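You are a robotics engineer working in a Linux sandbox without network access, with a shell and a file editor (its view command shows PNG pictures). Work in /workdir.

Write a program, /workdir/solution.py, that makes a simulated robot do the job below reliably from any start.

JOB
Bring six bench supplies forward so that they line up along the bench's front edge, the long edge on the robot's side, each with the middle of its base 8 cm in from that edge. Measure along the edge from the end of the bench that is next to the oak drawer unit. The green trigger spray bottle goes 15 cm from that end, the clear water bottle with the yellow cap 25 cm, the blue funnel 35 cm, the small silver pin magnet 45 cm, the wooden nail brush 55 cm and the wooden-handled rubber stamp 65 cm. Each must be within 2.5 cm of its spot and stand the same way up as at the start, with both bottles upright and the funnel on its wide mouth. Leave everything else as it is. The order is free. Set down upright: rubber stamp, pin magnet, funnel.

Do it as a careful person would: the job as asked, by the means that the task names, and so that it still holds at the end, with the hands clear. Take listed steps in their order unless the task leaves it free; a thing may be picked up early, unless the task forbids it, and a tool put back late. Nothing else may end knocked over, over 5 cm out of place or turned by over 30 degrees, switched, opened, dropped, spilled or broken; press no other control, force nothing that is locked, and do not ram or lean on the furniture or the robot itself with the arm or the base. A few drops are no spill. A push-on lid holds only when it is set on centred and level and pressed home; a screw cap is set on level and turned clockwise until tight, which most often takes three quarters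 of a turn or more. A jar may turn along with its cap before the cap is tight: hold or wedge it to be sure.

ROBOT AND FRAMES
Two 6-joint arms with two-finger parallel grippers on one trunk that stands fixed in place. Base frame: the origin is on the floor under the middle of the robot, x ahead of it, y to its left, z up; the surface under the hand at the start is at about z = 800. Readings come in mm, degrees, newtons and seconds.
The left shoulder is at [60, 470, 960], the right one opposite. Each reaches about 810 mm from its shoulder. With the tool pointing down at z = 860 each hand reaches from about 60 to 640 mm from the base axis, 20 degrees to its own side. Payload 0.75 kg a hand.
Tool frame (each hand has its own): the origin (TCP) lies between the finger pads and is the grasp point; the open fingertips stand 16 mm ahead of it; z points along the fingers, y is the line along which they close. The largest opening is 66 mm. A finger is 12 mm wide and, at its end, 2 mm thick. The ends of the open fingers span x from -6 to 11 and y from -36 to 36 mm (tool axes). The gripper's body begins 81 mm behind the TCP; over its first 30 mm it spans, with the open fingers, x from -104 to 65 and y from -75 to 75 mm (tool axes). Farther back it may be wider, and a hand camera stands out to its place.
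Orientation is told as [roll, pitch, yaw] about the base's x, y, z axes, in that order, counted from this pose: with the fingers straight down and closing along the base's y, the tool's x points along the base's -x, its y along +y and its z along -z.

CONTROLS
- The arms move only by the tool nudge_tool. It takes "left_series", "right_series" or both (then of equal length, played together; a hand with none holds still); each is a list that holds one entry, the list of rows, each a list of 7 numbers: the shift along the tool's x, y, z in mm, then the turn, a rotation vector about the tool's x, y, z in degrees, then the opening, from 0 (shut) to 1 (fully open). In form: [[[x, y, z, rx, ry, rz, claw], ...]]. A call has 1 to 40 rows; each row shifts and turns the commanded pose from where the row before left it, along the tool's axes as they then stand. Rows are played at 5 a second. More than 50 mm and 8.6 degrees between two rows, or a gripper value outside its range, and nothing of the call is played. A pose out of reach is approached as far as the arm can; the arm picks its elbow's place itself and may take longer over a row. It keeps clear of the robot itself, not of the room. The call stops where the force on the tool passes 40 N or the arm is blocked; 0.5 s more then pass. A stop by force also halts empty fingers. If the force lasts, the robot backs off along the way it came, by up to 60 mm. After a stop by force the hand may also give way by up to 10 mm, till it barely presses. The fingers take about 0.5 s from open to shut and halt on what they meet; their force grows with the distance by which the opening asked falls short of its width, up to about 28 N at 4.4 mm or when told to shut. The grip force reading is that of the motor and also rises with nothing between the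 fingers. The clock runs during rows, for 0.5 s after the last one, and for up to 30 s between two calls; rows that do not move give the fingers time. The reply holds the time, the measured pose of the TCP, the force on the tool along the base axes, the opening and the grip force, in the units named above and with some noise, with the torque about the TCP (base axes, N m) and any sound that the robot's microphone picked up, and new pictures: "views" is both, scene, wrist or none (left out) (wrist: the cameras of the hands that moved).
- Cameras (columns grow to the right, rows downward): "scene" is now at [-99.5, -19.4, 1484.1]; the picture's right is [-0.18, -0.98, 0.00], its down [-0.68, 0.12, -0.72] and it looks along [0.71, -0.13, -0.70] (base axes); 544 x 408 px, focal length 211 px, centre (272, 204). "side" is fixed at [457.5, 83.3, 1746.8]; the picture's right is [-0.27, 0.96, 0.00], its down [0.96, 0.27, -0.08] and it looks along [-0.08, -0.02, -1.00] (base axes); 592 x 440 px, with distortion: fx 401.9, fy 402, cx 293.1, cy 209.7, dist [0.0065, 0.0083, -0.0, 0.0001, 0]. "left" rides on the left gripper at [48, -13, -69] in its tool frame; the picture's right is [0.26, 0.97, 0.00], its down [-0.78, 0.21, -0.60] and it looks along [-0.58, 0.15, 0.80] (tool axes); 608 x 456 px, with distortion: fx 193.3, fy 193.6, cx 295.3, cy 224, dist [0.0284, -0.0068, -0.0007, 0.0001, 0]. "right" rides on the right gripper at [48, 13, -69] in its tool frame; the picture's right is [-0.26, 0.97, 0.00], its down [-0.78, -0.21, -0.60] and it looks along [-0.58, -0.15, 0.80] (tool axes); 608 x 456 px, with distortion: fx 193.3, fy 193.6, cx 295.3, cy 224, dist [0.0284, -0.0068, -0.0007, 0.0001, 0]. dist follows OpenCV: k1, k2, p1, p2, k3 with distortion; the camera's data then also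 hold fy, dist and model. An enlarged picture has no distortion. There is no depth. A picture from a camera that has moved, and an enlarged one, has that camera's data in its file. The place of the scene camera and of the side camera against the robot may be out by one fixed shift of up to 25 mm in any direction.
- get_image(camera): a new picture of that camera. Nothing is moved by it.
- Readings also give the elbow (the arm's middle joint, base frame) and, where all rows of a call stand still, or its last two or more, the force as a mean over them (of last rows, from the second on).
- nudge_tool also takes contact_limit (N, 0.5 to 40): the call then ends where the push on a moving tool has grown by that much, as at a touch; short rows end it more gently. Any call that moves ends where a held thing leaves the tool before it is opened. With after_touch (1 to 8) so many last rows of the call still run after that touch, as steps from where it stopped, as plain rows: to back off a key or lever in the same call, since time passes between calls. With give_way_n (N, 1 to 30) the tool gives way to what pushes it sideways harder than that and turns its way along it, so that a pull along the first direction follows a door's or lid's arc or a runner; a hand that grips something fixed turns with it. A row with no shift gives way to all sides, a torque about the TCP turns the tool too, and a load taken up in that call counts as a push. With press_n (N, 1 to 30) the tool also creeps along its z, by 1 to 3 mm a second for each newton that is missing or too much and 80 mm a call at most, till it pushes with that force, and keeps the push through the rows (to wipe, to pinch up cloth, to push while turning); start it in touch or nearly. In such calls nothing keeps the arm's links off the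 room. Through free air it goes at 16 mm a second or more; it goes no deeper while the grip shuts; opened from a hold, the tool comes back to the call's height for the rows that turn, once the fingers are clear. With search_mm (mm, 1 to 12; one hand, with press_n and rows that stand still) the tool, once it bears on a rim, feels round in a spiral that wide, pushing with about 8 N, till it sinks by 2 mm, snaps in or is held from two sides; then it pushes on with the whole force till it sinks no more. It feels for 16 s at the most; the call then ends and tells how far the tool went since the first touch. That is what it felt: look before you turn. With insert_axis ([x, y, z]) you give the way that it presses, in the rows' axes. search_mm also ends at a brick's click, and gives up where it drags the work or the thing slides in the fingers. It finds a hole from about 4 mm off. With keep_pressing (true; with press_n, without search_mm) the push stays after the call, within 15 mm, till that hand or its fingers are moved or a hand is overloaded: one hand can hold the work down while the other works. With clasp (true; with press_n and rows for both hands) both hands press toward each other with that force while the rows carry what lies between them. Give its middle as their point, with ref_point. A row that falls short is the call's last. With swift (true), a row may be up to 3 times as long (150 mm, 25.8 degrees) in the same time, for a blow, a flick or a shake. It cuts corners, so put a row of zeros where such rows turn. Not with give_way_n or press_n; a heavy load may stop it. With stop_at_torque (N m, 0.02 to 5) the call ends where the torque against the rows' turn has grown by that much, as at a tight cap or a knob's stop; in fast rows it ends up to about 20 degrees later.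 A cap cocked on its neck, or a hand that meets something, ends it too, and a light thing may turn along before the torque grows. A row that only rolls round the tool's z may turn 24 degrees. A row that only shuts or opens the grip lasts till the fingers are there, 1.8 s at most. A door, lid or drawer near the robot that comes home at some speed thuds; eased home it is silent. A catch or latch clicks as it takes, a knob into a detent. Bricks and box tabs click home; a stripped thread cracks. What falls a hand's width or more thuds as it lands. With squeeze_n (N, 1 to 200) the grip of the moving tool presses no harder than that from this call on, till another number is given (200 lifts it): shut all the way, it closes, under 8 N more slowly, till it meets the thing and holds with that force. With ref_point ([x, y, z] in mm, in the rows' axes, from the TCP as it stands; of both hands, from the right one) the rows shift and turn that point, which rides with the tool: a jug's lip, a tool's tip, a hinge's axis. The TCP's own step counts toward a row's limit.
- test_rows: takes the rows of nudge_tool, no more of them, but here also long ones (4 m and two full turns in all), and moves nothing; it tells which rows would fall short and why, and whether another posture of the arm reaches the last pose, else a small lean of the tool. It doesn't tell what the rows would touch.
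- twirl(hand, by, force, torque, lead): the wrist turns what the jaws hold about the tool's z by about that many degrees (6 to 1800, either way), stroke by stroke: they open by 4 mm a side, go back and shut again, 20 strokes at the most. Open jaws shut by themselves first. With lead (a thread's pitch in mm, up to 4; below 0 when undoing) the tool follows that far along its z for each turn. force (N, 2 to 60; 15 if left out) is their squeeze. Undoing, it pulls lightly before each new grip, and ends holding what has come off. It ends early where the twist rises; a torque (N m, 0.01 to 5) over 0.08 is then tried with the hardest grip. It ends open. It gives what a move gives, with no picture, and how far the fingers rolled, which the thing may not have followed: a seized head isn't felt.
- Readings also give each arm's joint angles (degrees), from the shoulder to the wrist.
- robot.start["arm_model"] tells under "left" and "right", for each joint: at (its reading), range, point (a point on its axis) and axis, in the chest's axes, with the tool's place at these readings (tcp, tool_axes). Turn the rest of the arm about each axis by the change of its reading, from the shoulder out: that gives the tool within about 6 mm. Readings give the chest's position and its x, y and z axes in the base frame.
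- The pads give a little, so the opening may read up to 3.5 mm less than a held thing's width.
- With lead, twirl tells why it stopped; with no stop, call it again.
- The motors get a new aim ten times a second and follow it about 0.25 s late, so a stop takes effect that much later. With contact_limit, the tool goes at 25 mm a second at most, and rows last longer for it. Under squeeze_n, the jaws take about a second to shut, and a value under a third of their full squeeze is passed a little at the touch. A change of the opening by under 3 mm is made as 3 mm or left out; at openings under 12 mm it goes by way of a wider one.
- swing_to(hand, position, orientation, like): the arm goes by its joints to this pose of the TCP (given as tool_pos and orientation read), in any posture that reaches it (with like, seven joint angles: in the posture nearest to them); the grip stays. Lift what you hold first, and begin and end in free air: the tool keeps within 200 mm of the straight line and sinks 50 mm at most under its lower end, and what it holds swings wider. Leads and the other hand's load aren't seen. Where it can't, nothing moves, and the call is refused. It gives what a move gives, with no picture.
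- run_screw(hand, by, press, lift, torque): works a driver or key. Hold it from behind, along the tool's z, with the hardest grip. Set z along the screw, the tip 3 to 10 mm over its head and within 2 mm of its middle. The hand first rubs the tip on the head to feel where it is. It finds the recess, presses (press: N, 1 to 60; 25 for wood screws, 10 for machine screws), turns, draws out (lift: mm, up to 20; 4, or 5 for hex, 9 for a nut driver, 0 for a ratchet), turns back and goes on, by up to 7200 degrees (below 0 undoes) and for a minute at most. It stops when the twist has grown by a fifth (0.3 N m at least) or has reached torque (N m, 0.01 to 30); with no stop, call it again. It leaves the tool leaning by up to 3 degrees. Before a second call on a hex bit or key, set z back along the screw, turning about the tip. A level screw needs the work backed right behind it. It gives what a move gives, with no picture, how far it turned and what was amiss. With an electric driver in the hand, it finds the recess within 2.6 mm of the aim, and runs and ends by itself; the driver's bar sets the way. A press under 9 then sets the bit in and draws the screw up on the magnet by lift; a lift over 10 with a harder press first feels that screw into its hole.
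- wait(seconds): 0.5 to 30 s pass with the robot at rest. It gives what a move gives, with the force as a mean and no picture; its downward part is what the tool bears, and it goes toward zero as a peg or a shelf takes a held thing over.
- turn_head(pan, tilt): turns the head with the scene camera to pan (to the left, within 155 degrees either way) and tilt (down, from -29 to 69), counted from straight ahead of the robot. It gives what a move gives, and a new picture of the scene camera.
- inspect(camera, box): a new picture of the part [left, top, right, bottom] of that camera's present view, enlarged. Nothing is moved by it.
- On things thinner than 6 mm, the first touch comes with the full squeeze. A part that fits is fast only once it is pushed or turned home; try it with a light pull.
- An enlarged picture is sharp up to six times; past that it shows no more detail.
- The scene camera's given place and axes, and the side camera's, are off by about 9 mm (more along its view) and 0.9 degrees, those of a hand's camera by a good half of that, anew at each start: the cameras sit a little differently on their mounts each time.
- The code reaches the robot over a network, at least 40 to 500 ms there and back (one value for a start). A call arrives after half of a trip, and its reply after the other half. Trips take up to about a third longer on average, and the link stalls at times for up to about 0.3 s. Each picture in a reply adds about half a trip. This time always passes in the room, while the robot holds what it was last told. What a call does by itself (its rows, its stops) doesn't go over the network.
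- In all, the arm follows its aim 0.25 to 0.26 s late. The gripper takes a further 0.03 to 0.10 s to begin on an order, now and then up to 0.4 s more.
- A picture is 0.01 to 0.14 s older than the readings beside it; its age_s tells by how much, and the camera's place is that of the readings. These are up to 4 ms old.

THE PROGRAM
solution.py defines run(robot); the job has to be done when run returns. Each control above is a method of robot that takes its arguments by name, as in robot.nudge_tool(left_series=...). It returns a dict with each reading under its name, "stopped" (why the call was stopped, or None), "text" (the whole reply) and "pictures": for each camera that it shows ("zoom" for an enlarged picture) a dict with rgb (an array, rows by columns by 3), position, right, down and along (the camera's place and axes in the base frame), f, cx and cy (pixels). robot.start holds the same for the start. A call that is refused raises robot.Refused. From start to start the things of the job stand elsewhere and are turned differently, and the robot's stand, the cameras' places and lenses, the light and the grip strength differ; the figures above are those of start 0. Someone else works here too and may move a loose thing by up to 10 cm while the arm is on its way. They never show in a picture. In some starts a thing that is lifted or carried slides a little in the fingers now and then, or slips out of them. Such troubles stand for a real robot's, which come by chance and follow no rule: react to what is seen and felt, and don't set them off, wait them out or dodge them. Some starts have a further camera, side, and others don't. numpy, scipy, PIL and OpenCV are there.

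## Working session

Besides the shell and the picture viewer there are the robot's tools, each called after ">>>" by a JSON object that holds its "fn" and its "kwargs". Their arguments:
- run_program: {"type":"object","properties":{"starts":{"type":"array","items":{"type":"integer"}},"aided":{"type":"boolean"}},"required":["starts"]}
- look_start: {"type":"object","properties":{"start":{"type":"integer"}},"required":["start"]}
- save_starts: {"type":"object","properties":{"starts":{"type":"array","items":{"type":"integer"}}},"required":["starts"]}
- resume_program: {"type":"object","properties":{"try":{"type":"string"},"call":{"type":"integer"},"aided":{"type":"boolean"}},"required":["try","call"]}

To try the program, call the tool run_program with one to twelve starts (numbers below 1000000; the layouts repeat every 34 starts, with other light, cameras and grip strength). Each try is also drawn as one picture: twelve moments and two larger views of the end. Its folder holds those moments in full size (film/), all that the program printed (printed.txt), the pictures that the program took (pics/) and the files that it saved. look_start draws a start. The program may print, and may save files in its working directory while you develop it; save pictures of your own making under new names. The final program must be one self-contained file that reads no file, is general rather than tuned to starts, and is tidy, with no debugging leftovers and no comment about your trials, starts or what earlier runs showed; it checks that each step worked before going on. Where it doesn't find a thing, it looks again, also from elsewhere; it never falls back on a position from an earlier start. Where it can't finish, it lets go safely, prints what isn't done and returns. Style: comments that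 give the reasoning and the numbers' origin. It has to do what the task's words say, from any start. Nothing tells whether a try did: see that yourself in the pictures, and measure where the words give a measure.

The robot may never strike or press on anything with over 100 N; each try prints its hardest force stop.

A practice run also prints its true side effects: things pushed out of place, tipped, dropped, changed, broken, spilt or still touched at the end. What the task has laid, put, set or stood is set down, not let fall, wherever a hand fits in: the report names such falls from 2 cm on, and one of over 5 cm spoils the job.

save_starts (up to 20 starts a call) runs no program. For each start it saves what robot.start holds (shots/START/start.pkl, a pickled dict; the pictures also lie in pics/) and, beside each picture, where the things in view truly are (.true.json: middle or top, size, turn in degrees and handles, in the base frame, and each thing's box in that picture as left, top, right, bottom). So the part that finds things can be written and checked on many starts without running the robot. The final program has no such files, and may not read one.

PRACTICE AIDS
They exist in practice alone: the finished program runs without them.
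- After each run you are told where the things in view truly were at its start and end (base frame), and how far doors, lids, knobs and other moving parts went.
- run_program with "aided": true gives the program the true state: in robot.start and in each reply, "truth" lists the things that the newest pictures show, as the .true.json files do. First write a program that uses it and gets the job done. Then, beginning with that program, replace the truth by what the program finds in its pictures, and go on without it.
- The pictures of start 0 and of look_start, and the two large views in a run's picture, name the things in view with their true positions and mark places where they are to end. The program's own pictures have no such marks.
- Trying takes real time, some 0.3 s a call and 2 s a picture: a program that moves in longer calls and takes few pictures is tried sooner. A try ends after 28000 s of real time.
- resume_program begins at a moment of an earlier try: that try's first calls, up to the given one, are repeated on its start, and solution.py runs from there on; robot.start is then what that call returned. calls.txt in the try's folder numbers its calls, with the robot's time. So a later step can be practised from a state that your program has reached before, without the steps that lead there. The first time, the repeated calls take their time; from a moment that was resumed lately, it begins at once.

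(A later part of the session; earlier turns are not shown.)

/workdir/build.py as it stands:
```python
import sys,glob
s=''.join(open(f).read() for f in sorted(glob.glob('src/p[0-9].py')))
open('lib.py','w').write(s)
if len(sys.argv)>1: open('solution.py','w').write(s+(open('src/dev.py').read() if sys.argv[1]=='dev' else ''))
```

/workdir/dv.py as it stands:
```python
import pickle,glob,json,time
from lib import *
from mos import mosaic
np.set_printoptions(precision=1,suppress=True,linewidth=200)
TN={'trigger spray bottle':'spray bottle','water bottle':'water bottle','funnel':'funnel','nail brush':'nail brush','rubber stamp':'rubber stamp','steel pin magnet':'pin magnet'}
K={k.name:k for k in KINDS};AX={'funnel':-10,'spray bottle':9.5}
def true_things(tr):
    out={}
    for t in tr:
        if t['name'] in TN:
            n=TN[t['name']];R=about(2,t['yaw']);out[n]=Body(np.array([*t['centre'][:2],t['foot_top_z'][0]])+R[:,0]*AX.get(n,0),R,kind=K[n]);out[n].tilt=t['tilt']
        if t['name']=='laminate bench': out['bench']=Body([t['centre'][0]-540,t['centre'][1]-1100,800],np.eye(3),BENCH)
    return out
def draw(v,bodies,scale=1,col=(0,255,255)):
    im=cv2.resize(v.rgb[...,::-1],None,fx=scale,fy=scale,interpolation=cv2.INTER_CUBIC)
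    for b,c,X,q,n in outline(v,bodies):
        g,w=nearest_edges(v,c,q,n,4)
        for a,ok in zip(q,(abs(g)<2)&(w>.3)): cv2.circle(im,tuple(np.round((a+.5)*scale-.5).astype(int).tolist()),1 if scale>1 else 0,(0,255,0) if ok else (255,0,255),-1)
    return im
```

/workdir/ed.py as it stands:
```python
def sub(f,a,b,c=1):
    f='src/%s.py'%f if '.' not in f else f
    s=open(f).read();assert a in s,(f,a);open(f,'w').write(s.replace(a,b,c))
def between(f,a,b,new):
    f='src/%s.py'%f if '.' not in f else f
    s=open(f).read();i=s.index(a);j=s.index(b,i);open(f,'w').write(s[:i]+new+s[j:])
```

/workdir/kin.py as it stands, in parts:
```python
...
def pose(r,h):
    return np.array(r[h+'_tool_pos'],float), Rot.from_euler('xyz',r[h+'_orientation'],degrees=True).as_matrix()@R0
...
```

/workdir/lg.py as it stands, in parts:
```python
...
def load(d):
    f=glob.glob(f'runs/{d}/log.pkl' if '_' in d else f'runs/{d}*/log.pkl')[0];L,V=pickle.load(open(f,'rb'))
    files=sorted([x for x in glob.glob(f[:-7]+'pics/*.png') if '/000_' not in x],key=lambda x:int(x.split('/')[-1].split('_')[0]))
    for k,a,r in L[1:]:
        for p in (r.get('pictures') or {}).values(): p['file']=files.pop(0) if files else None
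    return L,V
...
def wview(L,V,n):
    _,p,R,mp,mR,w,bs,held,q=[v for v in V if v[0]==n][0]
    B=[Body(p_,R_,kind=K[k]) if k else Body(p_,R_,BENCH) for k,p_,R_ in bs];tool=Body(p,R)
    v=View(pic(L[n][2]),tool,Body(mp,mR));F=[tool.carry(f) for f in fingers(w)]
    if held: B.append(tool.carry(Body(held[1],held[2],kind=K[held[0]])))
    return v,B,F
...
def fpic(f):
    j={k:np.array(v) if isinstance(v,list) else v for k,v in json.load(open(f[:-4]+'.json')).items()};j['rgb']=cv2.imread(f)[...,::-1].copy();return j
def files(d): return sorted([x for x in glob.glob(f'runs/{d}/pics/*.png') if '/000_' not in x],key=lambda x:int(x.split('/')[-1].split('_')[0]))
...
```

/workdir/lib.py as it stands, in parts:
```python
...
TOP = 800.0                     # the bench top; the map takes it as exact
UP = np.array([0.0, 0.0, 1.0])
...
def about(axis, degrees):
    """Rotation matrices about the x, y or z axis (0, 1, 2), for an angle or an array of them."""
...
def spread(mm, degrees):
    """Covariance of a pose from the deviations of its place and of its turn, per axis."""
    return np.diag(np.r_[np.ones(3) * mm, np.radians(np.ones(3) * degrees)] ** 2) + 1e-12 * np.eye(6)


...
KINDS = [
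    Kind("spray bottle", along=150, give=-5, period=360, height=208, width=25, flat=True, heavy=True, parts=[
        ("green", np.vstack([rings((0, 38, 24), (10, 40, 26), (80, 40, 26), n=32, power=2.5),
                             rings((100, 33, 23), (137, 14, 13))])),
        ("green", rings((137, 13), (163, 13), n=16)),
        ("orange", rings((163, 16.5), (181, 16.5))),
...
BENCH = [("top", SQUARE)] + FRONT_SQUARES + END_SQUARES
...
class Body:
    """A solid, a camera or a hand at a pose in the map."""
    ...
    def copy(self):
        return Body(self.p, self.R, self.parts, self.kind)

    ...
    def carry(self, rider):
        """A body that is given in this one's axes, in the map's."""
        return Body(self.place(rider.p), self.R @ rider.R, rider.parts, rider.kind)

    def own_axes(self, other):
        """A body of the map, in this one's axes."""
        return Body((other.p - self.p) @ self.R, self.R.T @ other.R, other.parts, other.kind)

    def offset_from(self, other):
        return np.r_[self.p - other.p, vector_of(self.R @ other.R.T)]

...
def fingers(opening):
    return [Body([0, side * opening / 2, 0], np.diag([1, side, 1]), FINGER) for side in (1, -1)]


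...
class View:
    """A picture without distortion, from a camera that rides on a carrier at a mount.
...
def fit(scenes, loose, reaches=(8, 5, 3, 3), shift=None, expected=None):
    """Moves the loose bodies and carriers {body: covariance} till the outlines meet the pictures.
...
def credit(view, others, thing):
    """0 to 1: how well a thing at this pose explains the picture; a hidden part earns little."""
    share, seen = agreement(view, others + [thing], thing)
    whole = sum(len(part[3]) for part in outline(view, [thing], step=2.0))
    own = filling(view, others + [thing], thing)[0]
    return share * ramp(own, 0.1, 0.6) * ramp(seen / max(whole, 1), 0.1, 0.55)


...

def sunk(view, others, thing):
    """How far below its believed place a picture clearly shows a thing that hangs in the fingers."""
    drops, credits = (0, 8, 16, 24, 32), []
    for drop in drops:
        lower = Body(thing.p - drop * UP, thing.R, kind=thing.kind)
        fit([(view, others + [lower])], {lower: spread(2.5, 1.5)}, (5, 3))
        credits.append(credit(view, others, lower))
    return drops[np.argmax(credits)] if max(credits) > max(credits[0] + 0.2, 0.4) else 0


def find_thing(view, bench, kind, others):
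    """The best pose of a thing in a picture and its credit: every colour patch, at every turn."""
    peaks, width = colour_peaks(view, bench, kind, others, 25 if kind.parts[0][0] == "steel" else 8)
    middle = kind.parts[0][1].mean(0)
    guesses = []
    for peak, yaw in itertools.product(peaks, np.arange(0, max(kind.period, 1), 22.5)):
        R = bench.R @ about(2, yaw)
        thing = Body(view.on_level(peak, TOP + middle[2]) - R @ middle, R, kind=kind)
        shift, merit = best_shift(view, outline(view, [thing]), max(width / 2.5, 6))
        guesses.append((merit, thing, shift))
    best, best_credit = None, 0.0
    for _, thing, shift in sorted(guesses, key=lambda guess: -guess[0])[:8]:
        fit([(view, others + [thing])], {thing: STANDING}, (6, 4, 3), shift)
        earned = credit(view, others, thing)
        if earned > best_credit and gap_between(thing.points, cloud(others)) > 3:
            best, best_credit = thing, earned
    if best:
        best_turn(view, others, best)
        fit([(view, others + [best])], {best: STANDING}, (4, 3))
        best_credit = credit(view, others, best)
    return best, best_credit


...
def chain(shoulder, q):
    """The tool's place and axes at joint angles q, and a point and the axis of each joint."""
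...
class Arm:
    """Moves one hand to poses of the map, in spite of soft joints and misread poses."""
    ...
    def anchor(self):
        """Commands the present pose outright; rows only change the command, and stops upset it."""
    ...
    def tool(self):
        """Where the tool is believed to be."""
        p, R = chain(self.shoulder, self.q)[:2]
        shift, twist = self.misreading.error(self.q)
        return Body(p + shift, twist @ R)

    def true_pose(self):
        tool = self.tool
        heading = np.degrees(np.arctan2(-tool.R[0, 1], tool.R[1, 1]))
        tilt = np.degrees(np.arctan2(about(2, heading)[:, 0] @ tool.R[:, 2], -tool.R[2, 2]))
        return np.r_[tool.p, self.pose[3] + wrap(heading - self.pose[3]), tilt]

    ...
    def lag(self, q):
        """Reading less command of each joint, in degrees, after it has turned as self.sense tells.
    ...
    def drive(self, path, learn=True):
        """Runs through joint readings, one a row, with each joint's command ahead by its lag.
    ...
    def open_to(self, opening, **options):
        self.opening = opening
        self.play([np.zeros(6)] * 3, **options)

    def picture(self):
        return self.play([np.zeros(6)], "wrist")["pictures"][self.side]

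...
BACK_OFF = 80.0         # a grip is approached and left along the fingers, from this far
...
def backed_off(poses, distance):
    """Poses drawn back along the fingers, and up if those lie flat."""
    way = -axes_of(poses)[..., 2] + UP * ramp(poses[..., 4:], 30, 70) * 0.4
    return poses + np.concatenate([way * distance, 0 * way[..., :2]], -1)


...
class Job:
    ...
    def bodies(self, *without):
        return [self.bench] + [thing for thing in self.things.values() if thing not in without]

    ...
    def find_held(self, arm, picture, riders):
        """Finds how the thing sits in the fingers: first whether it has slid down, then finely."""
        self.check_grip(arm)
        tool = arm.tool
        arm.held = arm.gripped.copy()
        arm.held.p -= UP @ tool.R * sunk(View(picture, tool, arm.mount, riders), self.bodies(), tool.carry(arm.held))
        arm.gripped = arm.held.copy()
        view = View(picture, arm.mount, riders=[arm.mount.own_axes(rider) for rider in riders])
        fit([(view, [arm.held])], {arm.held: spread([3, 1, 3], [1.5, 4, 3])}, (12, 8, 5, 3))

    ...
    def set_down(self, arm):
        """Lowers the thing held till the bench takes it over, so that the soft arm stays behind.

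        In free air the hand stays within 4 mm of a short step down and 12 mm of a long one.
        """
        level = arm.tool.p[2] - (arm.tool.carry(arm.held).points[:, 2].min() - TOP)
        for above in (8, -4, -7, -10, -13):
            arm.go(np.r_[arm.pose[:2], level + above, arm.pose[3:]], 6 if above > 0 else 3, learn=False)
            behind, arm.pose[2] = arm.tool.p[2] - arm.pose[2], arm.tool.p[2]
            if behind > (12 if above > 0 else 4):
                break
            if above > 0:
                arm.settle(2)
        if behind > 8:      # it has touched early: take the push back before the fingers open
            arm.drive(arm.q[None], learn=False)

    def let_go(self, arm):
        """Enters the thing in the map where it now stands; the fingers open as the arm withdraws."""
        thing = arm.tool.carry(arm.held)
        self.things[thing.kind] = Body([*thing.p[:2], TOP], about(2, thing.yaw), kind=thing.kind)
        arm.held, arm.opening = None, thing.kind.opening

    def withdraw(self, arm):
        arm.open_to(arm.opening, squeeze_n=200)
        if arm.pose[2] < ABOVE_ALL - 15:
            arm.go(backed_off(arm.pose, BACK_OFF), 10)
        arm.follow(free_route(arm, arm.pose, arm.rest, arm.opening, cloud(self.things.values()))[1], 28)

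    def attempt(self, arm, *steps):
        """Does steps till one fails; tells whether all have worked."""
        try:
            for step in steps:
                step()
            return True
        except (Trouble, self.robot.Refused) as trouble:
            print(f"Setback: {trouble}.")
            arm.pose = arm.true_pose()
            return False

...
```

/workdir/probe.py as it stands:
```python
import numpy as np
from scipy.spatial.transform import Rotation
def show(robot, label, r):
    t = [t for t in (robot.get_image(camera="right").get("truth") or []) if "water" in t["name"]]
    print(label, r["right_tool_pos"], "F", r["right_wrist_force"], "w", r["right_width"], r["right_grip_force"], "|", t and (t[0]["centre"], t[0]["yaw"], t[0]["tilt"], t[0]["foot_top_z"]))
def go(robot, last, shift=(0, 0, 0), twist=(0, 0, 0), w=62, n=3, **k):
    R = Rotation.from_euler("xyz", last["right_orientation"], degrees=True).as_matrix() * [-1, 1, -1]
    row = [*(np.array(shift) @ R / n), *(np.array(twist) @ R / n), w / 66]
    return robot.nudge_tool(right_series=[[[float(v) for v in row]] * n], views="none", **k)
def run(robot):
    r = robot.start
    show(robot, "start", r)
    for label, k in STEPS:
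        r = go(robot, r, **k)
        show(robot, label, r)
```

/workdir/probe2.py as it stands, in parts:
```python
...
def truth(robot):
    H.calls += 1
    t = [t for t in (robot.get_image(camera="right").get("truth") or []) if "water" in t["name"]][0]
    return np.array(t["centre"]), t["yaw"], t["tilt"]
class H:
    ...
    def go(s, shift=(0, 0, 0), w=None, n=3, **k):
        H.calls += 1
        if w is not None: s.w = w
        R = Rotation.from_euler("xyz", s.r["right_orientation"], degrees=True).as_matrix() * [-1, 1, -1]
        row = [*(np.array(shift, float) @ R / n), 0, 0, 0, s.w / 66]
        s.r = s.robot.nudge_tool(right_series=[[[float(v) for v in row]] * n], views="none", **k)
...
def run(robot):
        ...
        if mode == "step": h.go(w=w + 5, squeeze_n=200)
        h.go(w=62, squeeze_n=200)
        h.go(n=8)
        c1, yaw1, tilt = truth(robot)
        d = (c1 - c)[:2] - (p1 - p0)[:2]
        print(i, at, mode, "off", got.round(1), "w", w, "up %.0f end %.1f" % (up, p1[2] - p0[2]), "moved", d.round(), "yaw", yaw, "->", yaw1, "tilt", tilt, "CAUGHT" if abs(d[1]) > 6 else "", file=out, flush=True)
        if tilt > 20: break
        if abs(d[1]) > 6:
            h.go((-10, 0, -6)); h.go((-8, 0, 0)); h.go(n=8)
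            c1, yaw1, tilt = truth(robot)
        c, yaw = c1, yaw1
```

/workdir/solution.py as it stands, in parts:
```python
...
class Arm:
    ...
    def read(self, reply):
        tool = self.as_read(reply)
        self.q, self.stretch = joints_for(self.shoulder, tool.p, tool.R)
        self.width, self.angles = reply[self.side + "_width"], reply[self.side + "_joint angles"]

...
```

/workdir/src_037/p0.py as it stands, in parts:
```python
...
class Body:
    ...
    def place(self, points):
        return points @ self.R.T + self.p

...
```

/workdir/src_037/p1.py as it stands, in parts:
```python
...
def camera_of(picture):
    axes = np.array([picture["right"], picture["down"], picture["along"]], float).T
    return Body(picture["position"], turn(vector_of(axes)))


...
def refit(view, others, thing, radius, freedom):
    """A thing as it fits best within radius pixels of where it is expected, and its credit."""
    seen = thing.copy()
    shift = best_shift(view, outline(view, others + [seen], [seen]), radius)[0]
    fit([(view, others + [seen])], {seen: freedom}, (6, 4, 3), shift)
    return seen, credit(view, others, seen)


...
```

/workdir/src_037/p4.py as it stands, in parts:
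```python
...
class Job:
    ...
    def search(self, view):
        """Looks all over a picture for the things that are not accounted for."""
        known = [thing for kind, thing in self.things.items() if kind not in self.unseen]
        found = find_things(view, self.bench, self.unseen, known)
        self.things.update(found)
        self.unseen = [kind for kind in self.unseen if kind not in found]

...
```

>>> {"fn": "resume_program", "kwargs": {"try": "050_start9194", "call": 159, "aided": true}}

```text
start 9194: the program ran to its end; ended at 264 s after 19 calls; force stops 0; side effects: water bottle/cap is still touched; picture: runs/061_start9194/film.png
truly, at the start (base frame, mm): nail brush middle [390.0, 12.0, 817.0], turned -90.0 degrees; laminate bench middle [810.0, 700.0, 400.0], turned -90.0 degrees; rubber stamp middle [676.0, 272.0, 839.0], turned -90.0 degrees; steel pin magnet middle [617.0, 253.0, 813.0], turned -26.0 degrees; trigger spray bottle middle [538.0, -265.0, 912.0], turned -90.0 degrees; water bottle middle [465.0, -112.0, 906.0], turned 179.0 degrees; funnel middle [650.0, 70.0, 862.0], turned -90.0 degrees; lid middle [465.0, -112.0, 1010.0], turned 179.0 degrees; spray bottle trigger middle [538.0, -234.0, 980.0], turned to -0.0 degrees (shut 0.0, open 20.0)
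truly, at the end (base frame, mm): nail brush middle [353.0, 147.0, 817.0], turned -90.0 degrees; laminate bench middle [810.0, 700.0, 400.0], turned -90.0 degrees; rubber stamp middle [676.0, 272.0, 839.0], turned -90.0 degrees; steel pin magnet middle [617.0, 253.0, 813.0], turned -26.0 degrees; trigger spray bottle middle [538.0, -265.0, 912.0], turned -90.0 degrees; water bottle middle [450.0, -89.0, 907.0], turned 179.0 degrees; funnel middle [650.0, 70.0, 862.0], turned -90.0 degrees; lid middle [451.0, -90.0, 1010.0], turned 179.0 degrees; spray bottle trigger middle [538.0, -234.0, 980.0], turned to -0.0 degrees (shut 0.0, open 20.0); measuring jug middle [750.0, -270.0, 872.0], turned -90.0 degrees; big amethyst cluster middle [612.0, 477.0, 829.0], turned -90.0 degrees; pale amethyst middle [659.0, 459.0, 829.0], turned -90.0 degrees; long dark amethyst middle [655.0, 509.0, 824.0], turned -90.0 degrees; small dark amethyst middle [683.0, 451.0, 818.0], turned -90.0 degrees
truly, parts that move: spray bottle trigger turns from 0 (shut) to 20 (open) degrees: -0 at the start, -0 to -0 on the way, -0 at the end
start [464.4, -108.8, 1000.4] F [5.3, 6.5, 3.8] w 62.1 0.2 | ([450.0, -88.0, 907.0], 179.0, 1, [800.0, 1014.0])
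shut [464.2, -108.8, 1000.1] F [0.5, 0.8, 0.2] w 28.2 4.6 | ([451.0, -98.0, 908.0], 179.0, 6, [798.0, 1018.0])
open [464.0, -109.0, 1000.0] F [-1.0, -2.1, -1.8] w 62.1 0.1 | ([450.0, -88.0, 907.0], 179.0, 2, [800.0, 1015.0])
wait [464.0, -109.1, 1000.1] F [-0.1, -1.9, -1.4] w 62.1 0.2 | ([450.0, -88.0, 907.0], 179.0, 2, [800.0, 1015.0])
shut [463.6, -107.8, 1000.2] F [1.8, 4.0, 2.2] w 28.2 5.6 | ([451.0, -97.0, 908.0], 179.0, 6, [799.0, 1018.0])
open [463.8, -108.1, 1000.2] F [-2.3, -2.2, -2.2] w 62.1 0.1 | ([450.0, -88.0, 907.0], 179.0, 1, [800.0, 1014.0])
wait [463.8, -108.3, 1000.2] F [-2.3, -0.8, -2.0] w 62.1 0.5 | ([450.0, -88.0, 907.0], 179.0, 1, [800.0, 1014.0])
shut [464.0, -108.6, 1000.4] F [1.2, 1.5, -0.1] w 28.2 4.0 | ([451.0, -98.0, 908.0], 179.0, 6, [799.0, 1018.0])
open [463.8, -108.8, 1000.5] F [-5.7, -5.9, -3.1] w 62.1 0.0 | ([450.0, -89.0, 907.0], 179.0, 1, [800.0, 1014.0])
wait [464.0, -108.8, 1000.7] F [-4.4, -5.3, -3.0] w 62.1 0.6 | ([450.0, -89.0, 907.0], 179.0, 1, [800.0, 1014.0])
```

```bash
cd /workdir && cp solution_037.py solution.py && md5sum solution.py
```

```text
d07292bcf04aaf59f1e78a6be3bb5822  solution.py
```

```bash
cd /workdir && awk '{printf "%s %s %.1f\n",$1,$4,$2-p; p=$2}' runs/051_start9194/calls.txt | sed -n '661,673p;715,727p' | tr '\n' ';'; echo; awk '{printf "%s %s %.1f\n",$1,$4,$2-p; p=$2}' runs/050_start9194/calls.txt | sed -n '150,161p' | tr '\n' ';'; (cat probe.py; echo 'STEPS=[("open",dict(squeeze_n=200)),("wait",dict(n=8))]') > solution.py
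```

```text
661 nudge_tool 2.3;662 get_image 0.1;663 nudge_tool 1.3;664 nudge_tool 1.2;665 nudge_tool 2.1;666 nudge_tool 1.5;667 nudge_tool 1.2;668 nudge_tool 1.3;669 nudge_tool 1.2;670 nudge_tool 1.3;671 nudge_tool 1.7;672 nudge_tool 2.2;673 get_image 0.2;715 nudge_tool 1.3;716 nudge_tool 1.3;717 nudge_tool 1.3;718 nudge_tool 1.2;719 nudge_tool 2.1;720 nudge_tool 1.4;721 nudge_tool 1.3;722 nudge_tool 1.2;723 nudge_tool 1.3;724 nudge_tool 1.2;725 nudge_tool 1.5;726 nudge_tool 2.3;727 get_image 0.1;
150 get_image 0.1;151 nudge_tool 1.4;152 nudge_tool 1.2;153 nudge_tool 1.3;154 nudge_tool 2.0;155 nudge_tool 1.4;156 nudge_tool 1.3;157 nudge_tool 1.3;158 nudge_tool 1.2;159 nudge_tool 1.5;160 nudge_tool 2.2;161 get_image 0.2;
```

>>> {"fn": "resume_program", "kwargs": {"try": "035_start9194", "call": 87, "aided": true}}

```text
start 9194: the program ran to its end; ended at 141 s after 5 calls; force stops 0; side effects: none; picture: runs/062_start9194/film.png
truly, at the start (base frame, mm): nail brush middle [390.0, 12.0, 817.0], turned -90.0 degrees; laminate bench middle [810.0, 700.0, 400.0], turned -90.0 degrees; rubber stamp middle [676.0, 272.0, 839.0], turned -90.0 degrees; steel pin magnet middle [617.0, 253.0, 813.0], turned -26.0 degrees; trigger spray bottle middle [538.0, -265.0, 912.0], turned -90.0 degrees; water bottle middle [465.0, -112.0, 906.0], turned 179.0 degrees; funnel middle [650.0, 70.0, 862.0], turned -90.0 degrees; lid middle [465.0, -112.0, 1010.0], turned 179.0 degrees; spray bottle trigger middle [538.0, -234.0, 980.0], turned to -0.0 degrees (shut 0.0, open 20.0)
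truly, at the end (base frame, mm): nail brush middle [353.0, 147.0, 817.0], turned -90.0 degrees; laminate bench middle [810.0, 700.0, 400.0], turned -90.0 degrees; rubber stamp middle [676.0, 272.0, 839.0], turned -90.0 degrees; steel pin magnet middle [617.0, 253.0, 813.0], turned -26.0 degrees; trigger spray bottle middle [538.0, -265.0, 912.0], turned -90.0 degrees; water bottle middle [465.0, -112.0, 906.0], turned 180.0 degrees; funnel middle [650.0, 70.0, 862.0], turned -90.0 degrees; lid middle [465.0, -112.0, 1010.0], turned 180.0 degrees; spray bottle trigger middle [538.0, -234.0, 980.0], turned to -0.0 degrees (shut 0.0, open 20.0); measuring jug middle [750.0, -270.0, 872.0], turned -90.0 degrees; big amethyst cluster middle [612.0, 477.0, 829.0], turned -90.0 degrees; pale amethyst middle [659.0, 459.0, 829.0], turned -90.0 degrees; long dark amethyst middle [655.0, 509.0, 824.0], turned -90.0 degrees; small dark amethyst middle [683.0, 451.0, 818.0], turned -90.0 degrees; alabaster slab middle [659.0, 570.0, 814.0], turned -90.0 degrees
truly, parts that move: spray bottle trigger turns from 0 (shut) to 20 (open) degrees: -0 at the start, -0 to -0 on the way, -0 at the end
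start [471.2, -114.3, 1004.7] F [-5.5, -6.4, -0.3] w 28.8 26.4 | ([465.0, -112.0, 907.0], 180.0, 0, [800.0, 1013.0])
open [471.2, -114.1, 1004.7] F [-5.7, -7.2, -4.6] w 61.8 0.1 | ([465.0, -112.0, 906.0], 180.0, 0, [800.0, 1013.0])
wait [471.3, -114.1, 1004.8] F [-0.4, -0.3, -0.1] w 61.8 0.1 | ([465.0, -112.0, 906.0], 180.0, 0, [800.0, 1013.0])
```

```bash
cd /workdir && cp solution_037.py solution.py
```

```text
(no output)
```

```bash
cd /workdir && python3 - <<'E'
s=open('probe2.py').read()
s=s.replace("""            h.go((-10, 0, -6)); h.go((-8, 0, 0)); h.go(n=8)
            c1, yaw1, tilt = truth(robot)
""","""            q = h.p; h.go((-10, 0, -6)); h.go((-8, 0, 0)); h.go(n=8)
            c1, yaw1, tilt = truth(robot)
            print("   freed by", (h.p - q).round(), c1, yaw1, tilt, file=out, flush=True)
""")
open('probe2.py','w').write(s)
E
(cat probe2.py; cat <<'E'
SEED, N, AIR, PUSH = 2, 200, 3, 3
def plan(i, rng):
    return "ease", np.array([rng.uniform(-1, 3), rng.uniform(-1, 1), rng.uniform(-6, -1)])
E
) > solution.py
```

```text
(no output)
```

>>> {"fn": "resume_program", "kwargs": {"try": "035_start9194", "call": 86, "aided": true}}

```text
start 9194: the program ran to its end; ended at 3731 s after 2623 calls; force stops 0; side effects: none; picture: runs/063_start9194/film.png
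truly, at the start (base frame, mm): nail brush middle [390.0, 12.0, 817.0], turned -90.0 degrees; laminate bench middle [810.0, 700.0, 400.0], turned -90.0 degrees; rubber stamp middle [676.0, 272.0, 839.0], turned -90.0 degrees; steel pin magnet middle [617.0, 253.0, 813.0], turned -26.0 degrees; trigger spray bottle middle [538.0, -265.0, 912.0], turned -90.0 degrees; water bottle middle [465.0, -112.0, 906.0], turned 179.0 degrees; funnel middle [650.0, 70.0, 862.0], turned -90.0 degrees; lid middle [465.0, -112.0, 1010.0], turned 179.0 degrees; spray bottle trigger middle [538.0, -234.0, 980.0], turned to -0.0 degrees (shut 0.0, open 20.0)
truly, at the end (base frame, mm): nail brush middle [353.0, 147.0, 817.0], turned -90.0 degrees; laminate bench middle [810.0, 700.0, 400.0], turned -90.0 degrees; rubber stamp middle [676.0, 272.0, 839.0], turned -90.0 degrees; steel pin magnet middle [617.0, 253.0, 813.0], turned -26.0 degrees; trigger spray bottle middle [538.0, -265.0, 912.0], turned -90.0 degrees; water bottle middle [454.0, -98.0, 906.0], turned -167.0 degrees; funnel middle [650.0, 70.0, 862.0], turned -90.0 degrees; lid middle [454.0, -98.0, 1010.0], turned -167.0 degrees; spray bottle trigger middle [538.0, -234.0, 980.0], turned to -0.0 degrees (shut 0.0, open 20.0); measuring jug middle [750.0, -270.0, 872.0], turned -90.0 degrees; big amethyst cluster middle [612.0, 477.0, 829.0], turned -90.0 degrees; pale amethyst middle [659.0, 459.0, 829.0], turned -90.0 degrees; long dark amethyst middle [655.0, 509.0, 824.0], turned -90.0 degrees; small dark amethyst middle [683.0, 451.0, 818.0], turned -90.0 degrees
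truly, parts that move: spray bottle trigger turns from 0 (shut) to 20 (open) degrees: -0 at the start, -0 to -0 on the way, -0 at the end
```

```bash
cd /workdir && cp solution_037.py solution.py; f=$(ls -d runs/*_start9194 | tail -1)/cyc.txt; echo $f; wc -l $f; grep -A1 CAUGHT $f; grep -v "tilt 0" $f | head -20; tail -3 $f
```

```text
runs/063_start9194/cyc.txt
203 runs/063_start9194/cyc.txt
66 960 ease off [-0.6  0.6 -1.1] w 29.7 up 15 end 1.7 moved [  5. -14.] yaw -171.0 -> -169.0 tilt 0 CAUGHT
   freed by [-16.  -1. -15.] [ 464. -113.  907.] -169.0 0
--
124 1712 ease off [-0.4  0.   1.8] w 29.1 up 15 end 0.2 moved [-1.  6.] yaw -168.0 -> -167.0 tilt 0 CAUGHT
   freed by [-15.   0. -17.] [455. -88. 906.] -167.0 0
--
168 2290 ease off [0.6 0.2 0.7] w 29.1 up 21 end 0.5 moved [0. 8.] yaw -168.0 -> -167.0 tilt 0 CAUGHT
   freed by [-16.   0. -15.] [454. -95. 906.] -167.0 0
   freed by [-16.  -1. -15.] [ 464. -113.  907.] -169.0 0
   freed by [-15.   0. -17.] [455. -88. 906.] -167.0 0
   freed by [-16.   0. -15.] [454. -95. 906.] -167.0 0
197 2681 ease off [ 1.4  0.3 -3.9] w 27.0 up 12 end 0.3 moved [-1.  1.] yaw -168.0 -> -168.0 tilt 0 
198 2692 ease off [ 2.2  0.2 -4.5] w 27.0 up 17 end 0.0 moved [-3.  3.] yaw -168.0 -> -168.0 tilt 0 
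199 2705 ease off [-0.2  0.  -5.8] w 27.9 up 14 end 0.6 moved [2. 1.] yaw -168.0 -> -167.0 tilt 0 
```

```bash
cd /workdir && python3 - <<'E'
from ed import *
between('p1','def sunk(','def find_thing(','''def strayed(view, others, thing, shifts):
    """Of some shifts of a thing between the fingers, that which a picture clearly prefers to none."""
    shifts, credits = np.vstack([np.zeros(3), shifts]), []
    for shift in shifts:
        moved = Body(thing.p + shift, thing.R, kind=thing.kind)
        fit([(view, others + [moved])], {moved: spread(2.5, 1.5)}, (5, 3))
        credits.append(credit(view, others, moved))
    return shifts[np.argmax(credits) if max(credits) > max(credits[0] + 0.2, 0.4) else 0]


''')
sub('p4','''        tool = arm.tool
        arm.held = arm.gripped.copy()
        arm.held.p -= UP @ tool.R * sunk(View(picture, tool, arm.mount, riders), self.bodies(), tool.carry(arm.held))
''','''        tool, drops = arm.tool, np.outer([8, 16, 24, 32], -UP)
        view, arm.held = View(picture, tool, arm.mount, riders), arm.gripped.copy()
        arm.held.p += strayed(view, self.bodies(), tool.carry(arm.held), drops) @ tool.R
''')
sub('p4','''            arm.drive(arm.q[None], learn=False)

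    def let_go(self, arm):
        """Enters the thing in the map where it now stands; the fingers open as the arm withdraws."""
        thing = arm.tool.carry(arm.held)
        self.things[thing.kind] = Body([*thing.p[:2], TOP], about(2, thing.yaw), kind=thing.kind)
        arm.held, arm.opening = None, thing.kind.opening
''','''            arm.drive(arm.q[None], learn=False)
        if arm.laden:       # a bottle is let out of the hard grip by way of a light one
            arm.open_to(0, squeeze_n=5)

    def check_free(self, arm, bottle):
        """Opens the fingers and sees that a bottle stays between them.

        A thin cap can cling to one finger and would be lifted with it.  The bench bears the bottle,
        so the finger slides off if it goes back by the cap's radius and down by its height.
        """
        arm.open_to(arm.opening, squeeze_n=200)
        view = View(arm.picture(), arm.tool, arm.mount, fingers(arm.width))
        play = np.outer([1, -1], arm.tool.R[:, 1]) * (arm.width - bottle.kind.width) / 2
        if strayed(view, self.bodies(self.things[bottle.kind]), bottle, play).any():
            arm.go(arm.pose - np.r_[about(2, arm.pose[3]) @ [18, 0, 16], 0, 0], 5, learn=False)

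    def let_go(self, arm):
        """Enters the thing in the map where it now stands; the fingers open before the arm withdraws."""
        thing = arm.tool.carry(arm.held)
        self.things[thing.kind] = Body([*thing.p[:2], TOP], about(2, thing.yaw), kind=thing.kind)
        arm.held, arm.opening = None, thing.kind.opening
        if thing.kind.heavy and arm.width > 3:
            self.attempt(arm, lambda: self.check_free(arm, thing))
''')
E
python3 build.py && grep -n "sunk" src/*.py; cat > harness.py <<'E'

import json
def _pic(f):
    j={k:np.array(v) if isinstance(v,list) else v for k,v in json.load(open(f[:-4]+'.json')).items()};j['rgb']=cv2.imread(f)[...,::-1].copy();return j
def _t(robot):
    t=[t for t in (robot.get_image(camera="right").get("truth") or []) if "water" in t["name"]]
    return t and (t[0]["centre"], t[0]["yaw"], t[0]["tilt"], t[0]["foot_top_z"])
_s=strayed
def strayed(view, others, thing, shifts):
    cr=[]
    for shift in np.vstack([np.zeros(3), shifts]):
        moved = Body(thing.p + shift, thing.R, kind=thing.kind)
        fit([(view, others + [moved])], {moved: spread(2.5, 1.5)}, (5, 3)); cr.append(round(float(credit(view, others, moved)),2))
    out=_s(view, others, thing, shifts); print('credits',cr,'->',out.round()); return out
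def run(robot):
    class R:
        Refused=robot.Refused
        start=dict(robot.start,pictures={s:robot.get_image(camera=s)['pictures'][s] for s in ('left','right')})
        def __getattr__(s,n): return getattr(robot,n)
    job=Job(R()); arm=job.arms[1]; kind=KINDS[1]
    arm.mount=Body(*MOUNT); arm.opening=0
    job.bench=Body([270,-400,TOP],np.eye(3),BENCH)
    arm.pose=arm.true_pose()
    arm.held=arm.tool.own_axes(Body(arm.tool.p-UP*kind.height,np.eye(3),kind=kind)); arm.gripped=arm.held.copy()
    riders=fingers(arm.width); job.find_held(arm,R.start['pictures']['right'],riders)
    arm.command=Body(*chain(arm.shoulder,arm.q-arm.lag(arm.q))[:2])
    print('before',arm.tool.p.round(),_t(robot))
    if EASE: arm.open_to(0,squeeze_n=5)
    job.let_go(arm); print('let go',arm.tool.p.round(),_t(robot))
    arm.go(backed_off(arm.pose,BACK_OFF),10); print('backed off',arm.tool.p.round(),_t(robot))
E
python3 - <<'E'
from lg import *
import lib
d='runs/035_start9194/pics/'
j=json.load(open(d+'000_right.json')); print({k:j[k] for k in j if k!='rgb'})
E
grep -n "import" dv.py | head; ls shots | head -40 | tr '\n' ' '
```

```text
{'position': [290.7, -94.2, 1088.0], 'right': [0.2537, 0.9672, -0.0123], 'down': [0.7801, -0.197, 0.5939], 'along': [0.572, -0.1602, -0.8044], 'f': 193.3, 'cx': 295.3, 'cy': 224.0, 'fy': 193.6, 'dist': [0.0284, -0.0068, -0.0007, 0.0001, 0], 'model': 'radial', 'age_s': 0.029}
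1:import pickle,glob,json,time
2:from lib import *
3:from mos import mosaic
0 1 10 11 12 13 14 15 16 17 18 19 2 20 21 22 23 24 25 26 27 28 29 3 30 31 32 33 34 35 36 37 38 39 4 5 6 7 8 9 
```

>>> {"fn": "save_starts", "kwargs": {"starts": [9194]}}

```text
shots/9194: start.pkl, pics/000_scene.true.json, pics/000_right.true.json, pics/000_left.true.json, pics/000_side.true.json
```

```bash
cd /workdir && python3 - <<'E'
from lg import *
class R: start=pickle.load(open('shots/9194/start.pkl','rb'))
arm=Arm(R,'right'); d='runs/035_start9194/pics/'
m0=arm.mount.copy()
sc=[(View(fpic(d+'%03d_right.png'%n),arm.mount),fingers(w)) for n,w in ((15,0.3),(17,33),(20,66))]
fit(sc,{arm.mount:spread(4,0.6)},(30,24,18,13,9,6,4,3,3))
print(arm.mount.offset_from(m0))
open('mount.txt','w').write('MOUNT=%r\n'%((arm.mount.p.tolist(),arm.mount.R.tolist()),))
E
(cat lib.py harness.py mount.txt; echo EASE=False) > solution.py
```

```text
[ 3.6  3.8 -1.2 -0.  -0.  -0. ]
```

>>> {"fn": "resume_program", "kwargs": {"try": "035_start9194", "call": 97, "aided": true}}

```text
start 9194: the program ran to its end; ended at 162 s after 9 calls; force stops 0; side effects: none; picture: runs/065_start9194/film.png
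truly, at the start (base frame, mm): nail brush middle [390.0, 12.0, 817.0], turned -90.0 degrees; laminate bench middle [810.0, 700.0, 400.0], turned -90.0 degrees; rubber stamp middle [676.0, 272.0, 839.0], turned -90.0 degrees; steel pin magnet middle [617.0, 253.0, 813.0], turned -26.0 degrees; trigger spray bottle middle [538.0, -265.0, 912.0], turned -90.0 degrees; water bottle middle [465.0, -112.0, 906.0], turned 179.0 degrees; funnel middle [650.0, 70.0, 862.0], turned -90.0 degrees; lid middle [465.0, -112.0, 1010.0], turned 179.0 degrees; spray bottle trigger middle [538.0, -234.0, 980.0], turned to -0.0 degrees (shut 0.0, open 20.0)
truly, at the end (base frame, mm): nail brush middle [353.0, 147.0, 817.0], turned -90.0 degrees; laminate bench middle [810.0, 700.0, 400.0], turned -90.0 degrees; rubber stamp middle [676.0, 272.0, 839.0], turned -90.0 degrees; steel pin magnet middle [617.0, 253.0, 813.0], turned -26.0 degrees; trigger spray bottle middle [538.0, -265.0, 912.0], turned -90.0 degrees; water bottle middle [353.0, -131.0, 906.0], turned -173.0 degrees; funnel middle [650.0, 70.0, 862.0], turned -90.0 degrees; lid middle [353.0, -131.0, 1010.0], turned -173.0 degrees; spray bottle trigger middle [538.0, -234.0, 980.0], turned to -0.0 degrees (shut 0.0, open 20.0); big amethyst cluster middle [612.0, 477.0, 829.0], turned -90.0 degrees; pale amethyst middle [659.0, 459.0, 829.0], turned -90.0 degrees; long dark amethyst middle [655.0, 509.0, 824.0], turned -90.0 degrees; small dark amethyst middle [683.0, 451.0, 818.0], turned -90.0 degrees
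truly, parts that move: spray bottle trigger turns from 0 (shut) to 20 (open) degrees: -0 at the start, -0 to -0 on the way, -0 at the end
credits [0.3, 0.16, 0.07, 0.02, 0.0] -> [0. 0. 0.]
before [ 363. -153. 1005.] ([354.0, -151.0, 907.0], -180.0, 1, [800.0, 1014.0])
credits [0.02, 0.54, 0.0] -> [-2. 15. -1.]
let go [ 337. -159.  962.] ([355.0, -134.0, 907.0], -173.0, 2, [799.0, 1015.0])
backed off [ 301. -162. 1032.] ([353.0, -131.0, 906.0], -173.0, 0, [800.0, 1013.0])
```

>>> {"fn": "resume_program", "kwargs": {"try": "051_start9194", "call": 724, "aided": true}}

```text
start 9194: the program ran to its end; ended at 1014 s after 9 calls; force stops 0; side effects: none; picture: runs/066_start9194/film.png
truly, at the start (base frame, mm): nail brush middle [390.0, 12.0, 817.0], turned -90.0 degrees; laminate bench middle [810.0, 700.0, 400.0], turned -90.0 degrees; rubber stamp middle [676.0, 272.0, 839.0], turned -90.0 degrees; steel pin magnet middle [617.0, 253.0, 813.0], turned -26.0 degrees; trigger spray bottle middle [538.0, -265.0, 912.0], turned -90.0 degrees; water bottle middle [465.0, -112.0, 906.0], turned 179.0 degrees; funnel middle [650.0, 70.0, 862.0], turned -90.0 degrees; lid middle [465.0, -112.0, 1010.0], turned 179.0 degrees; spray bottle trigger middle [538.0, -234.0, 980.0], turned to -0.0 degrees (shut 0.0, open 20.0)
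truly, at the end (base frame, mm): nail brush middle [353.0, 147.0, 817.0], turned -90.0 degrees; laminate bench middle [810.0, 700.0, 400.0], turned -90.0 degrees; rubber stamp middle [676.0, 272.0, 839.0], turned -90.0 degrees; steel pin magnet middle [617.0, 253.0, 813.0], turned -26.0 degrees; trigger spray bottle middle [538.0, -265.0, 912.0], turned -90.0 degrees; water bottle middle [453.0, -69.0, 906.0], turned -171.0 degrees; funnel middle [650.0, 70.0, 862.0], turned -90.0 degrees; lid middle [453.0, -69.0, 1010.0], turned -171.0 degrees; spray bottle trigger middle [538.0, -234.0, 980.0], turned to -0.0 degrees (shut 0.0, open 20.0); big amethyst cluster middle [612.0, 477.0, 829.0], turned -90.0 degrees; pale amethyst middle [659.0, 459.0, 829.0], turned -90.0 degrees; measuring jug middle [750.0, -270.0, 872.0], turned -90.0 degrees; long dark amethyst middle [655.0, 509.0, 824.0], turned -90.0 degrees; small dark amethyst middle [683.0, 451.0, 818.0], turned -90.0 degrees
truly, parts that move: spray bottle trigger turns from 0 (shut) to 20 (open) degrees: -0 at the start, -0 to -0 on the way, -0 at the end
credits [0.41, 0.17, 0.09, 0.01, 0.0] -> [0. 0. 0.]
before [ 460.  -90. 1005.] ([453.0, -88.0, 907.0], -175.0, 0, [800.0, 1013.0])
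credits [0.02, 0.66, 0.0] -> [-2. 15. -1.]
let go [439. -94. 969.] ([454.0, -71.0, 907.0], -171.0, 1, [800.0, 1014.0])
backed off [ 404.  -99. 1039.] ([453.0, -69.0, 906.0], -171.0, 0, [800.0, 1013.0])
```

>>> {"fn": "resume_program", "kwargs": {"try": "050_start9194", "call": 158, "aided": true}}

```text
start 9194: the program ran to its end; ended at 237 s after 8 calls; force stops 0; side effects: none; picture: runs/067_start9194/film.png
truly, at the start (base frame, mm): nail brush middle [390.0, 12.0, 817.0], turned -90.0 degrees; laminate bench middle [810.0, 700.0, 400.0], turned -90.0 degrees; rubber stamp middle [676.0, 272.0, 839.0], turned -90.0 degrees; steel pin magnet middle [617.0, 253.0, 813.0], turned -26.0 degrees; trigger spray bottle middle [538.0, -265.0, 912.0], turned -90.0 degrees; water bottle middle [465.0, -112.0, 906.0], turned 179.0 degrees; funnel middle [650.0, 70.0, 862.0], turned -90.0 degrees; lid middle [465.0, -112.0, 1010.0], turned 179.0 degrees; spray bottle trigger middle [538.0, -234.0, 980.0], turned to -0.0 degrees (shut 0.0, open 20.0)
truly, at the end (base frame, mm): nail brush middle [353.0, 147.0, 817.0], turned -90.0 degrees; laminate bench middle [810.0, 700.0, 400.0], turned -90.0 degrees; rubber stamp middle [676.0, 272.0, 839.0], turned -90.0 degrees; steel pin magnet middle [617.0, 253.0, 813.0], turned -26.0 degrees; trigger spray bottle middle [538.0, -265.0, 912.0], turned -90.0 degrees; water bottle middle [449.0, -87.0, 906.0], turned -178.0 degrees; funnel middle [650.0, 70.0, 862.0], turned -90.0 degrees; lid middle [449.0, -87.0, 1010.0], turned -178.0 degrees; spray bottle trigger middle [538.0, -234.0, 980.0], turned to -0.0 degrees (shut 0.0, open 20.0); big amethyst cluster middle [612.0, 477.0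, 829.0], turned -90.0 degrees; measuring jug middle [750.0, -270.0, 872.0], turned -90.0 degrees; pale amethyst middle [659.0, 459.0, 829.0], turned -90.0 degrees; long dark amethyst middle [655.0, 509.0, 824.0], turned -90.0 degrees; small dark amethyst middle [683.0, 451.0, 818.0], turned -90.0 degrees
truly, parts that move: spray bottle trigger turns from 0 (shut) to 20 (open) degrees: -0 at the start, -0 to -0 on the way, -0 at the end
credits [0.4, 0.33, 0.08, 0.0, 0.0] -> [0. 0. 0.]
before [ 464. -109. 1000.] ([453.0, -107.0, 908.0], -179.0, 1, [801.0, 1015.0])
credits [0.03, 0.23, 0.0] -> [0. 0. 0.]
let go [ 464. -109. 1000.] ([449.0, -89.0, 907.0], -179.0, 1, [800.0, 1014.0])
backed off [ 424. -114. 1043.] ([449.0, -87.0, 906.0], -178.0, 0, [800.0, 1013.0])
```

```bash
cd /workdir && cp solution_037.py solution.py
```

```text
(no output)
```

```bash
cd /workdir && cat > t50.py <<'E'
from lg import *
exec(open('mount.txt').read())
mount=Body(*MOUNT)
class R: start=pickle.load(open('shots/9194/start.pkl','rb'))
nominal=Arm(R,'right').mount; kind=KINDS[1]; bench=Body([270,-400,TOP],np.eye(3),BENCH)
import re
for run in ('050','051','063'):
    d=run+'_start9194'; fs=[f for f in files(d) if 'right' in f]; L=open(f'runs/{d}/cyc.txt').read().split('\n')[:-1]
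    fs=fs[1:]; out=[]; k=0
    for l in L:
        if l.startswith('   freed'): continue
        f=fs[k]; k+=1+('CAUGHT' in l)
        p=fpic(f); cam=camera_of(p); Rt=cam.R@nominal.R.T; tool=Body(cam.p-Rt@nominal.p,Rt)
        off=np.array([float(x) for x in re.search(r'off \[(.*?)\]',l)[1].split()]); mv=float(re.search(r'moved \[(.*?)\]',l)[1].split()[1])
        b=Body(tool.p-UP*kind.height-off*[1,0,1],np.eye(3),kind=kind)
        v=View(p,tool,mount,fingers(62))
        seen,cr=refit(v,[bench],b,45,spread(10,3))
        y=tool.own_axes(seen).place(UP*kind.height)[1]
        out.append((y,mv,cr))
        if abs(y)>5 or abs(mv)>5: print(run,l.split()[0],'y %.1f moved %.0f cr %.2f'%(y,mv,cr))
    o=np.array(out); ok=abs(o[:,1])<=5; print(run,len(o),'free: mean %.1f sd %.1f max %.1f'%(o[ok,0].mean(),o[ok,0].std(),abs(o[ok,0]).max()))
E
time python3 t50.py
```

```text
050 5 y 17.1 moved 20 cr 0.76
050 40 free: mean -0.4 sd 1.6 max 4.2
051 48 y 15.9 moved 17 cr 0.74
051 52 y 16.2 moved 19 cr 0.75
051 90 free: mean -0.1 sd 1.5 max 4.3
063 12 y -5.2 moved -3 cr 0.83
063 20 y -6.1 moved -5 cr 0.82
063 66 y -15.8 moved -14 cr 0.76
063 88 y 5.0 moved 5 cr 0.80
063 124 y 4.8 moved 6 cr 0.80
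063 168 y 5.4 moved 8 cr 0.81
063 200 free: mean 0.3 sd 1.7 max 6.1
real	0m21.032s
user	0m14.631s
sys	0m1.255s
```

```bash
cd /workdir && cp src_037/p1.py src/p1.py && cp src_037/p4.py src/p4.py && python3 - <<'E'
from ed import *
sub('p4','''            arm.drive(arm.q[None], learn=False)

    def let_go(self, arm):
        """Enters the thing in the map where it now stands; the fingers open as the arm withdraws."""
        thing = arm.tool.carry(arm.held)
        self.things[thing.kind] = Body([*thing.p[:2], TOP], about(2, thing.yaw), kind=thing.kind)
        arm.held, arm.opening = None, thing.kind.opening
''','''            arm.drive(arm.q[None], learn=False)
        if arm.laden:       # a thin cap gives in the hard grip; a light one lets it spring back
            arm.open_to(0, squeeze_n=5)

    def check_free(self, arm, bottle):
        """Opens the fingers and sees that a bottle stays between them, within 9 of its 15 mm of play.

        A cap that clings to one finger would be lifted with it.  The bench bears the bottle, so that
        finger slides off if it goes back by the cap's radius and down by its height.
        """
        arm.open_to(arm.opening, squeeze_n=200)
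        view = View(arm.picture(), arm.tool, arm.mount, fingers(arm.width))
        seen = refit(view, self.bodies(self.things[bottle.kind]), bottle, 45, spread(10, 3))[0]
        if abs(arm.tool.own_axes(seen).place(UP * bottle.kind.height)[1]) > 9:
            print(f"Setback: the {bottle.kind.name} has followed a finger.")
            arm.go(arm.pose - np.r_[about(2, arm.pose[3]) @ [16, 0, 16], 0, 0], 5, learn=False)

    def let_go(self, arm):
        """Enters the thing in the map where it now stands; the fingers open before the arm withdraws."""
        thing = arm.tool.carry(arm.held)
        self.things[thing.kind] = Body([*thing.p[:2], TOP], about(2, thing.yaw), kind=thing.kind)
        arm.held, arm.opening = None, thing.kind.opening
        if thing.kind.heavy and arm.width > 3:
            self.attempt(arm, lambda: self.check_free(arm, thing))
''')
E
python3 build.py; cat > t51.py <<'E'
from lg import *
res={}
for f in sorted(glob.glob('runs/0[12]*/log.pkl'))[-60:]:
    d=f.split('/')[1]
    try: L,V=load(d)
    except Exception as e: continue
    for a,b in zip(V,V[1:]):
        if b[7] and not a[7] and K[b[7][0]].heavy:
            try: v,B,F=wview(L,V,a[0])
            except Exception: continue
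            t=[x for x in B if x.kind is K[b[7][0]]][0]; v.riders=fingers(a[5]); tool=v.carrier
            y0=tool.own_axes(t).place(UP*t.kind.height)[1]; row=[]
            for dy in (0,15,-15):
                s=t.copy(); s.p=s.p+dy*tool.R[:,1]
                seen=refit(v,[x for x in B if x is not t],s,45,spread(10,3))[0]
                row.append(tool.own_axes(seen).place(UP*t.kind.height)[1]-y0)
            tilt=np.degrees(np.arccos(-tool.R[2,2]))
            res.setdefault(t.kind.name,[]).append(row)
            if abs(np.array(row)).max()>4: print(d,a[0],t.kind.name,'tilt %.0f'%tilt,np.round(row,1))
for k,r in res.items(): r=np.array(r); print(k,len(r),'sd',r.std(0).round(1),'max',abs(r).max(0).round(1))
E
time python3 t51.py
```

```text
019_start2057 41 spray bottle tilt 30 [-0.1  7.7 -0. ]
021_start2042 100 spray bottle tilt 30 [0.  8.7 0.1]
021_start2042 127 spray bottle tilt 20 [ 0.   6.9 -0.2]
021_start2060 77 spray bottle tilt 20 [0.1 5.9 0.1]
022_start2042 127 spray bottle tilt 30 [0.1 8.5 0. ]
023_start2051 41 spray bottle tilt 40 [-0.4  5.2 -0.7]
023_start2051 72 spray bottle tilt 40 [-0.5  5.1 -0.9]
023_start2051 132 spray bottle tilt 40 [-0.2  5.5 -0.5]
025_start3086 111 spray bottle tilt 30 [-0.1  7.6  0.5]
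026_start3090 44 spray bottle tilt 30 [-0.1  7.8  0.3]
027_start4097 77 spray bottle tilt 30 [0.1 7.6 0. ]
spray bottle 100 sd [0.3 2.3 0.5] max [1.3 8.7 2. ]
water bottle 84 sd [0.3 0.2 0.3] max [1.4 1.3 1.5]
real	0m29.345s
user	0m24.213s
sys	0m0.707s
```

```bash
cd /workdir && python3 - <<'E'
s=open('harness.py').read()
i=s.index('_s=strayed'); j=s.index('def run(robot):')
s=s[:i]+s[j:]
s=s.replace("    job.let_go(arm);","""    go=arm.go
    def anchored(*a,**k):
        arm.go=go; arm.anchor(); print('anchored',arm.tool.p.round()); go(*a,**k)
    arm.go=anchored
    job.let_go(arm);""")
open('harness.py','w').write(s)
E
(cat lib.py harness.py mount.txt; echo EASE=False) > solution.py
```

```text
(no output)
```

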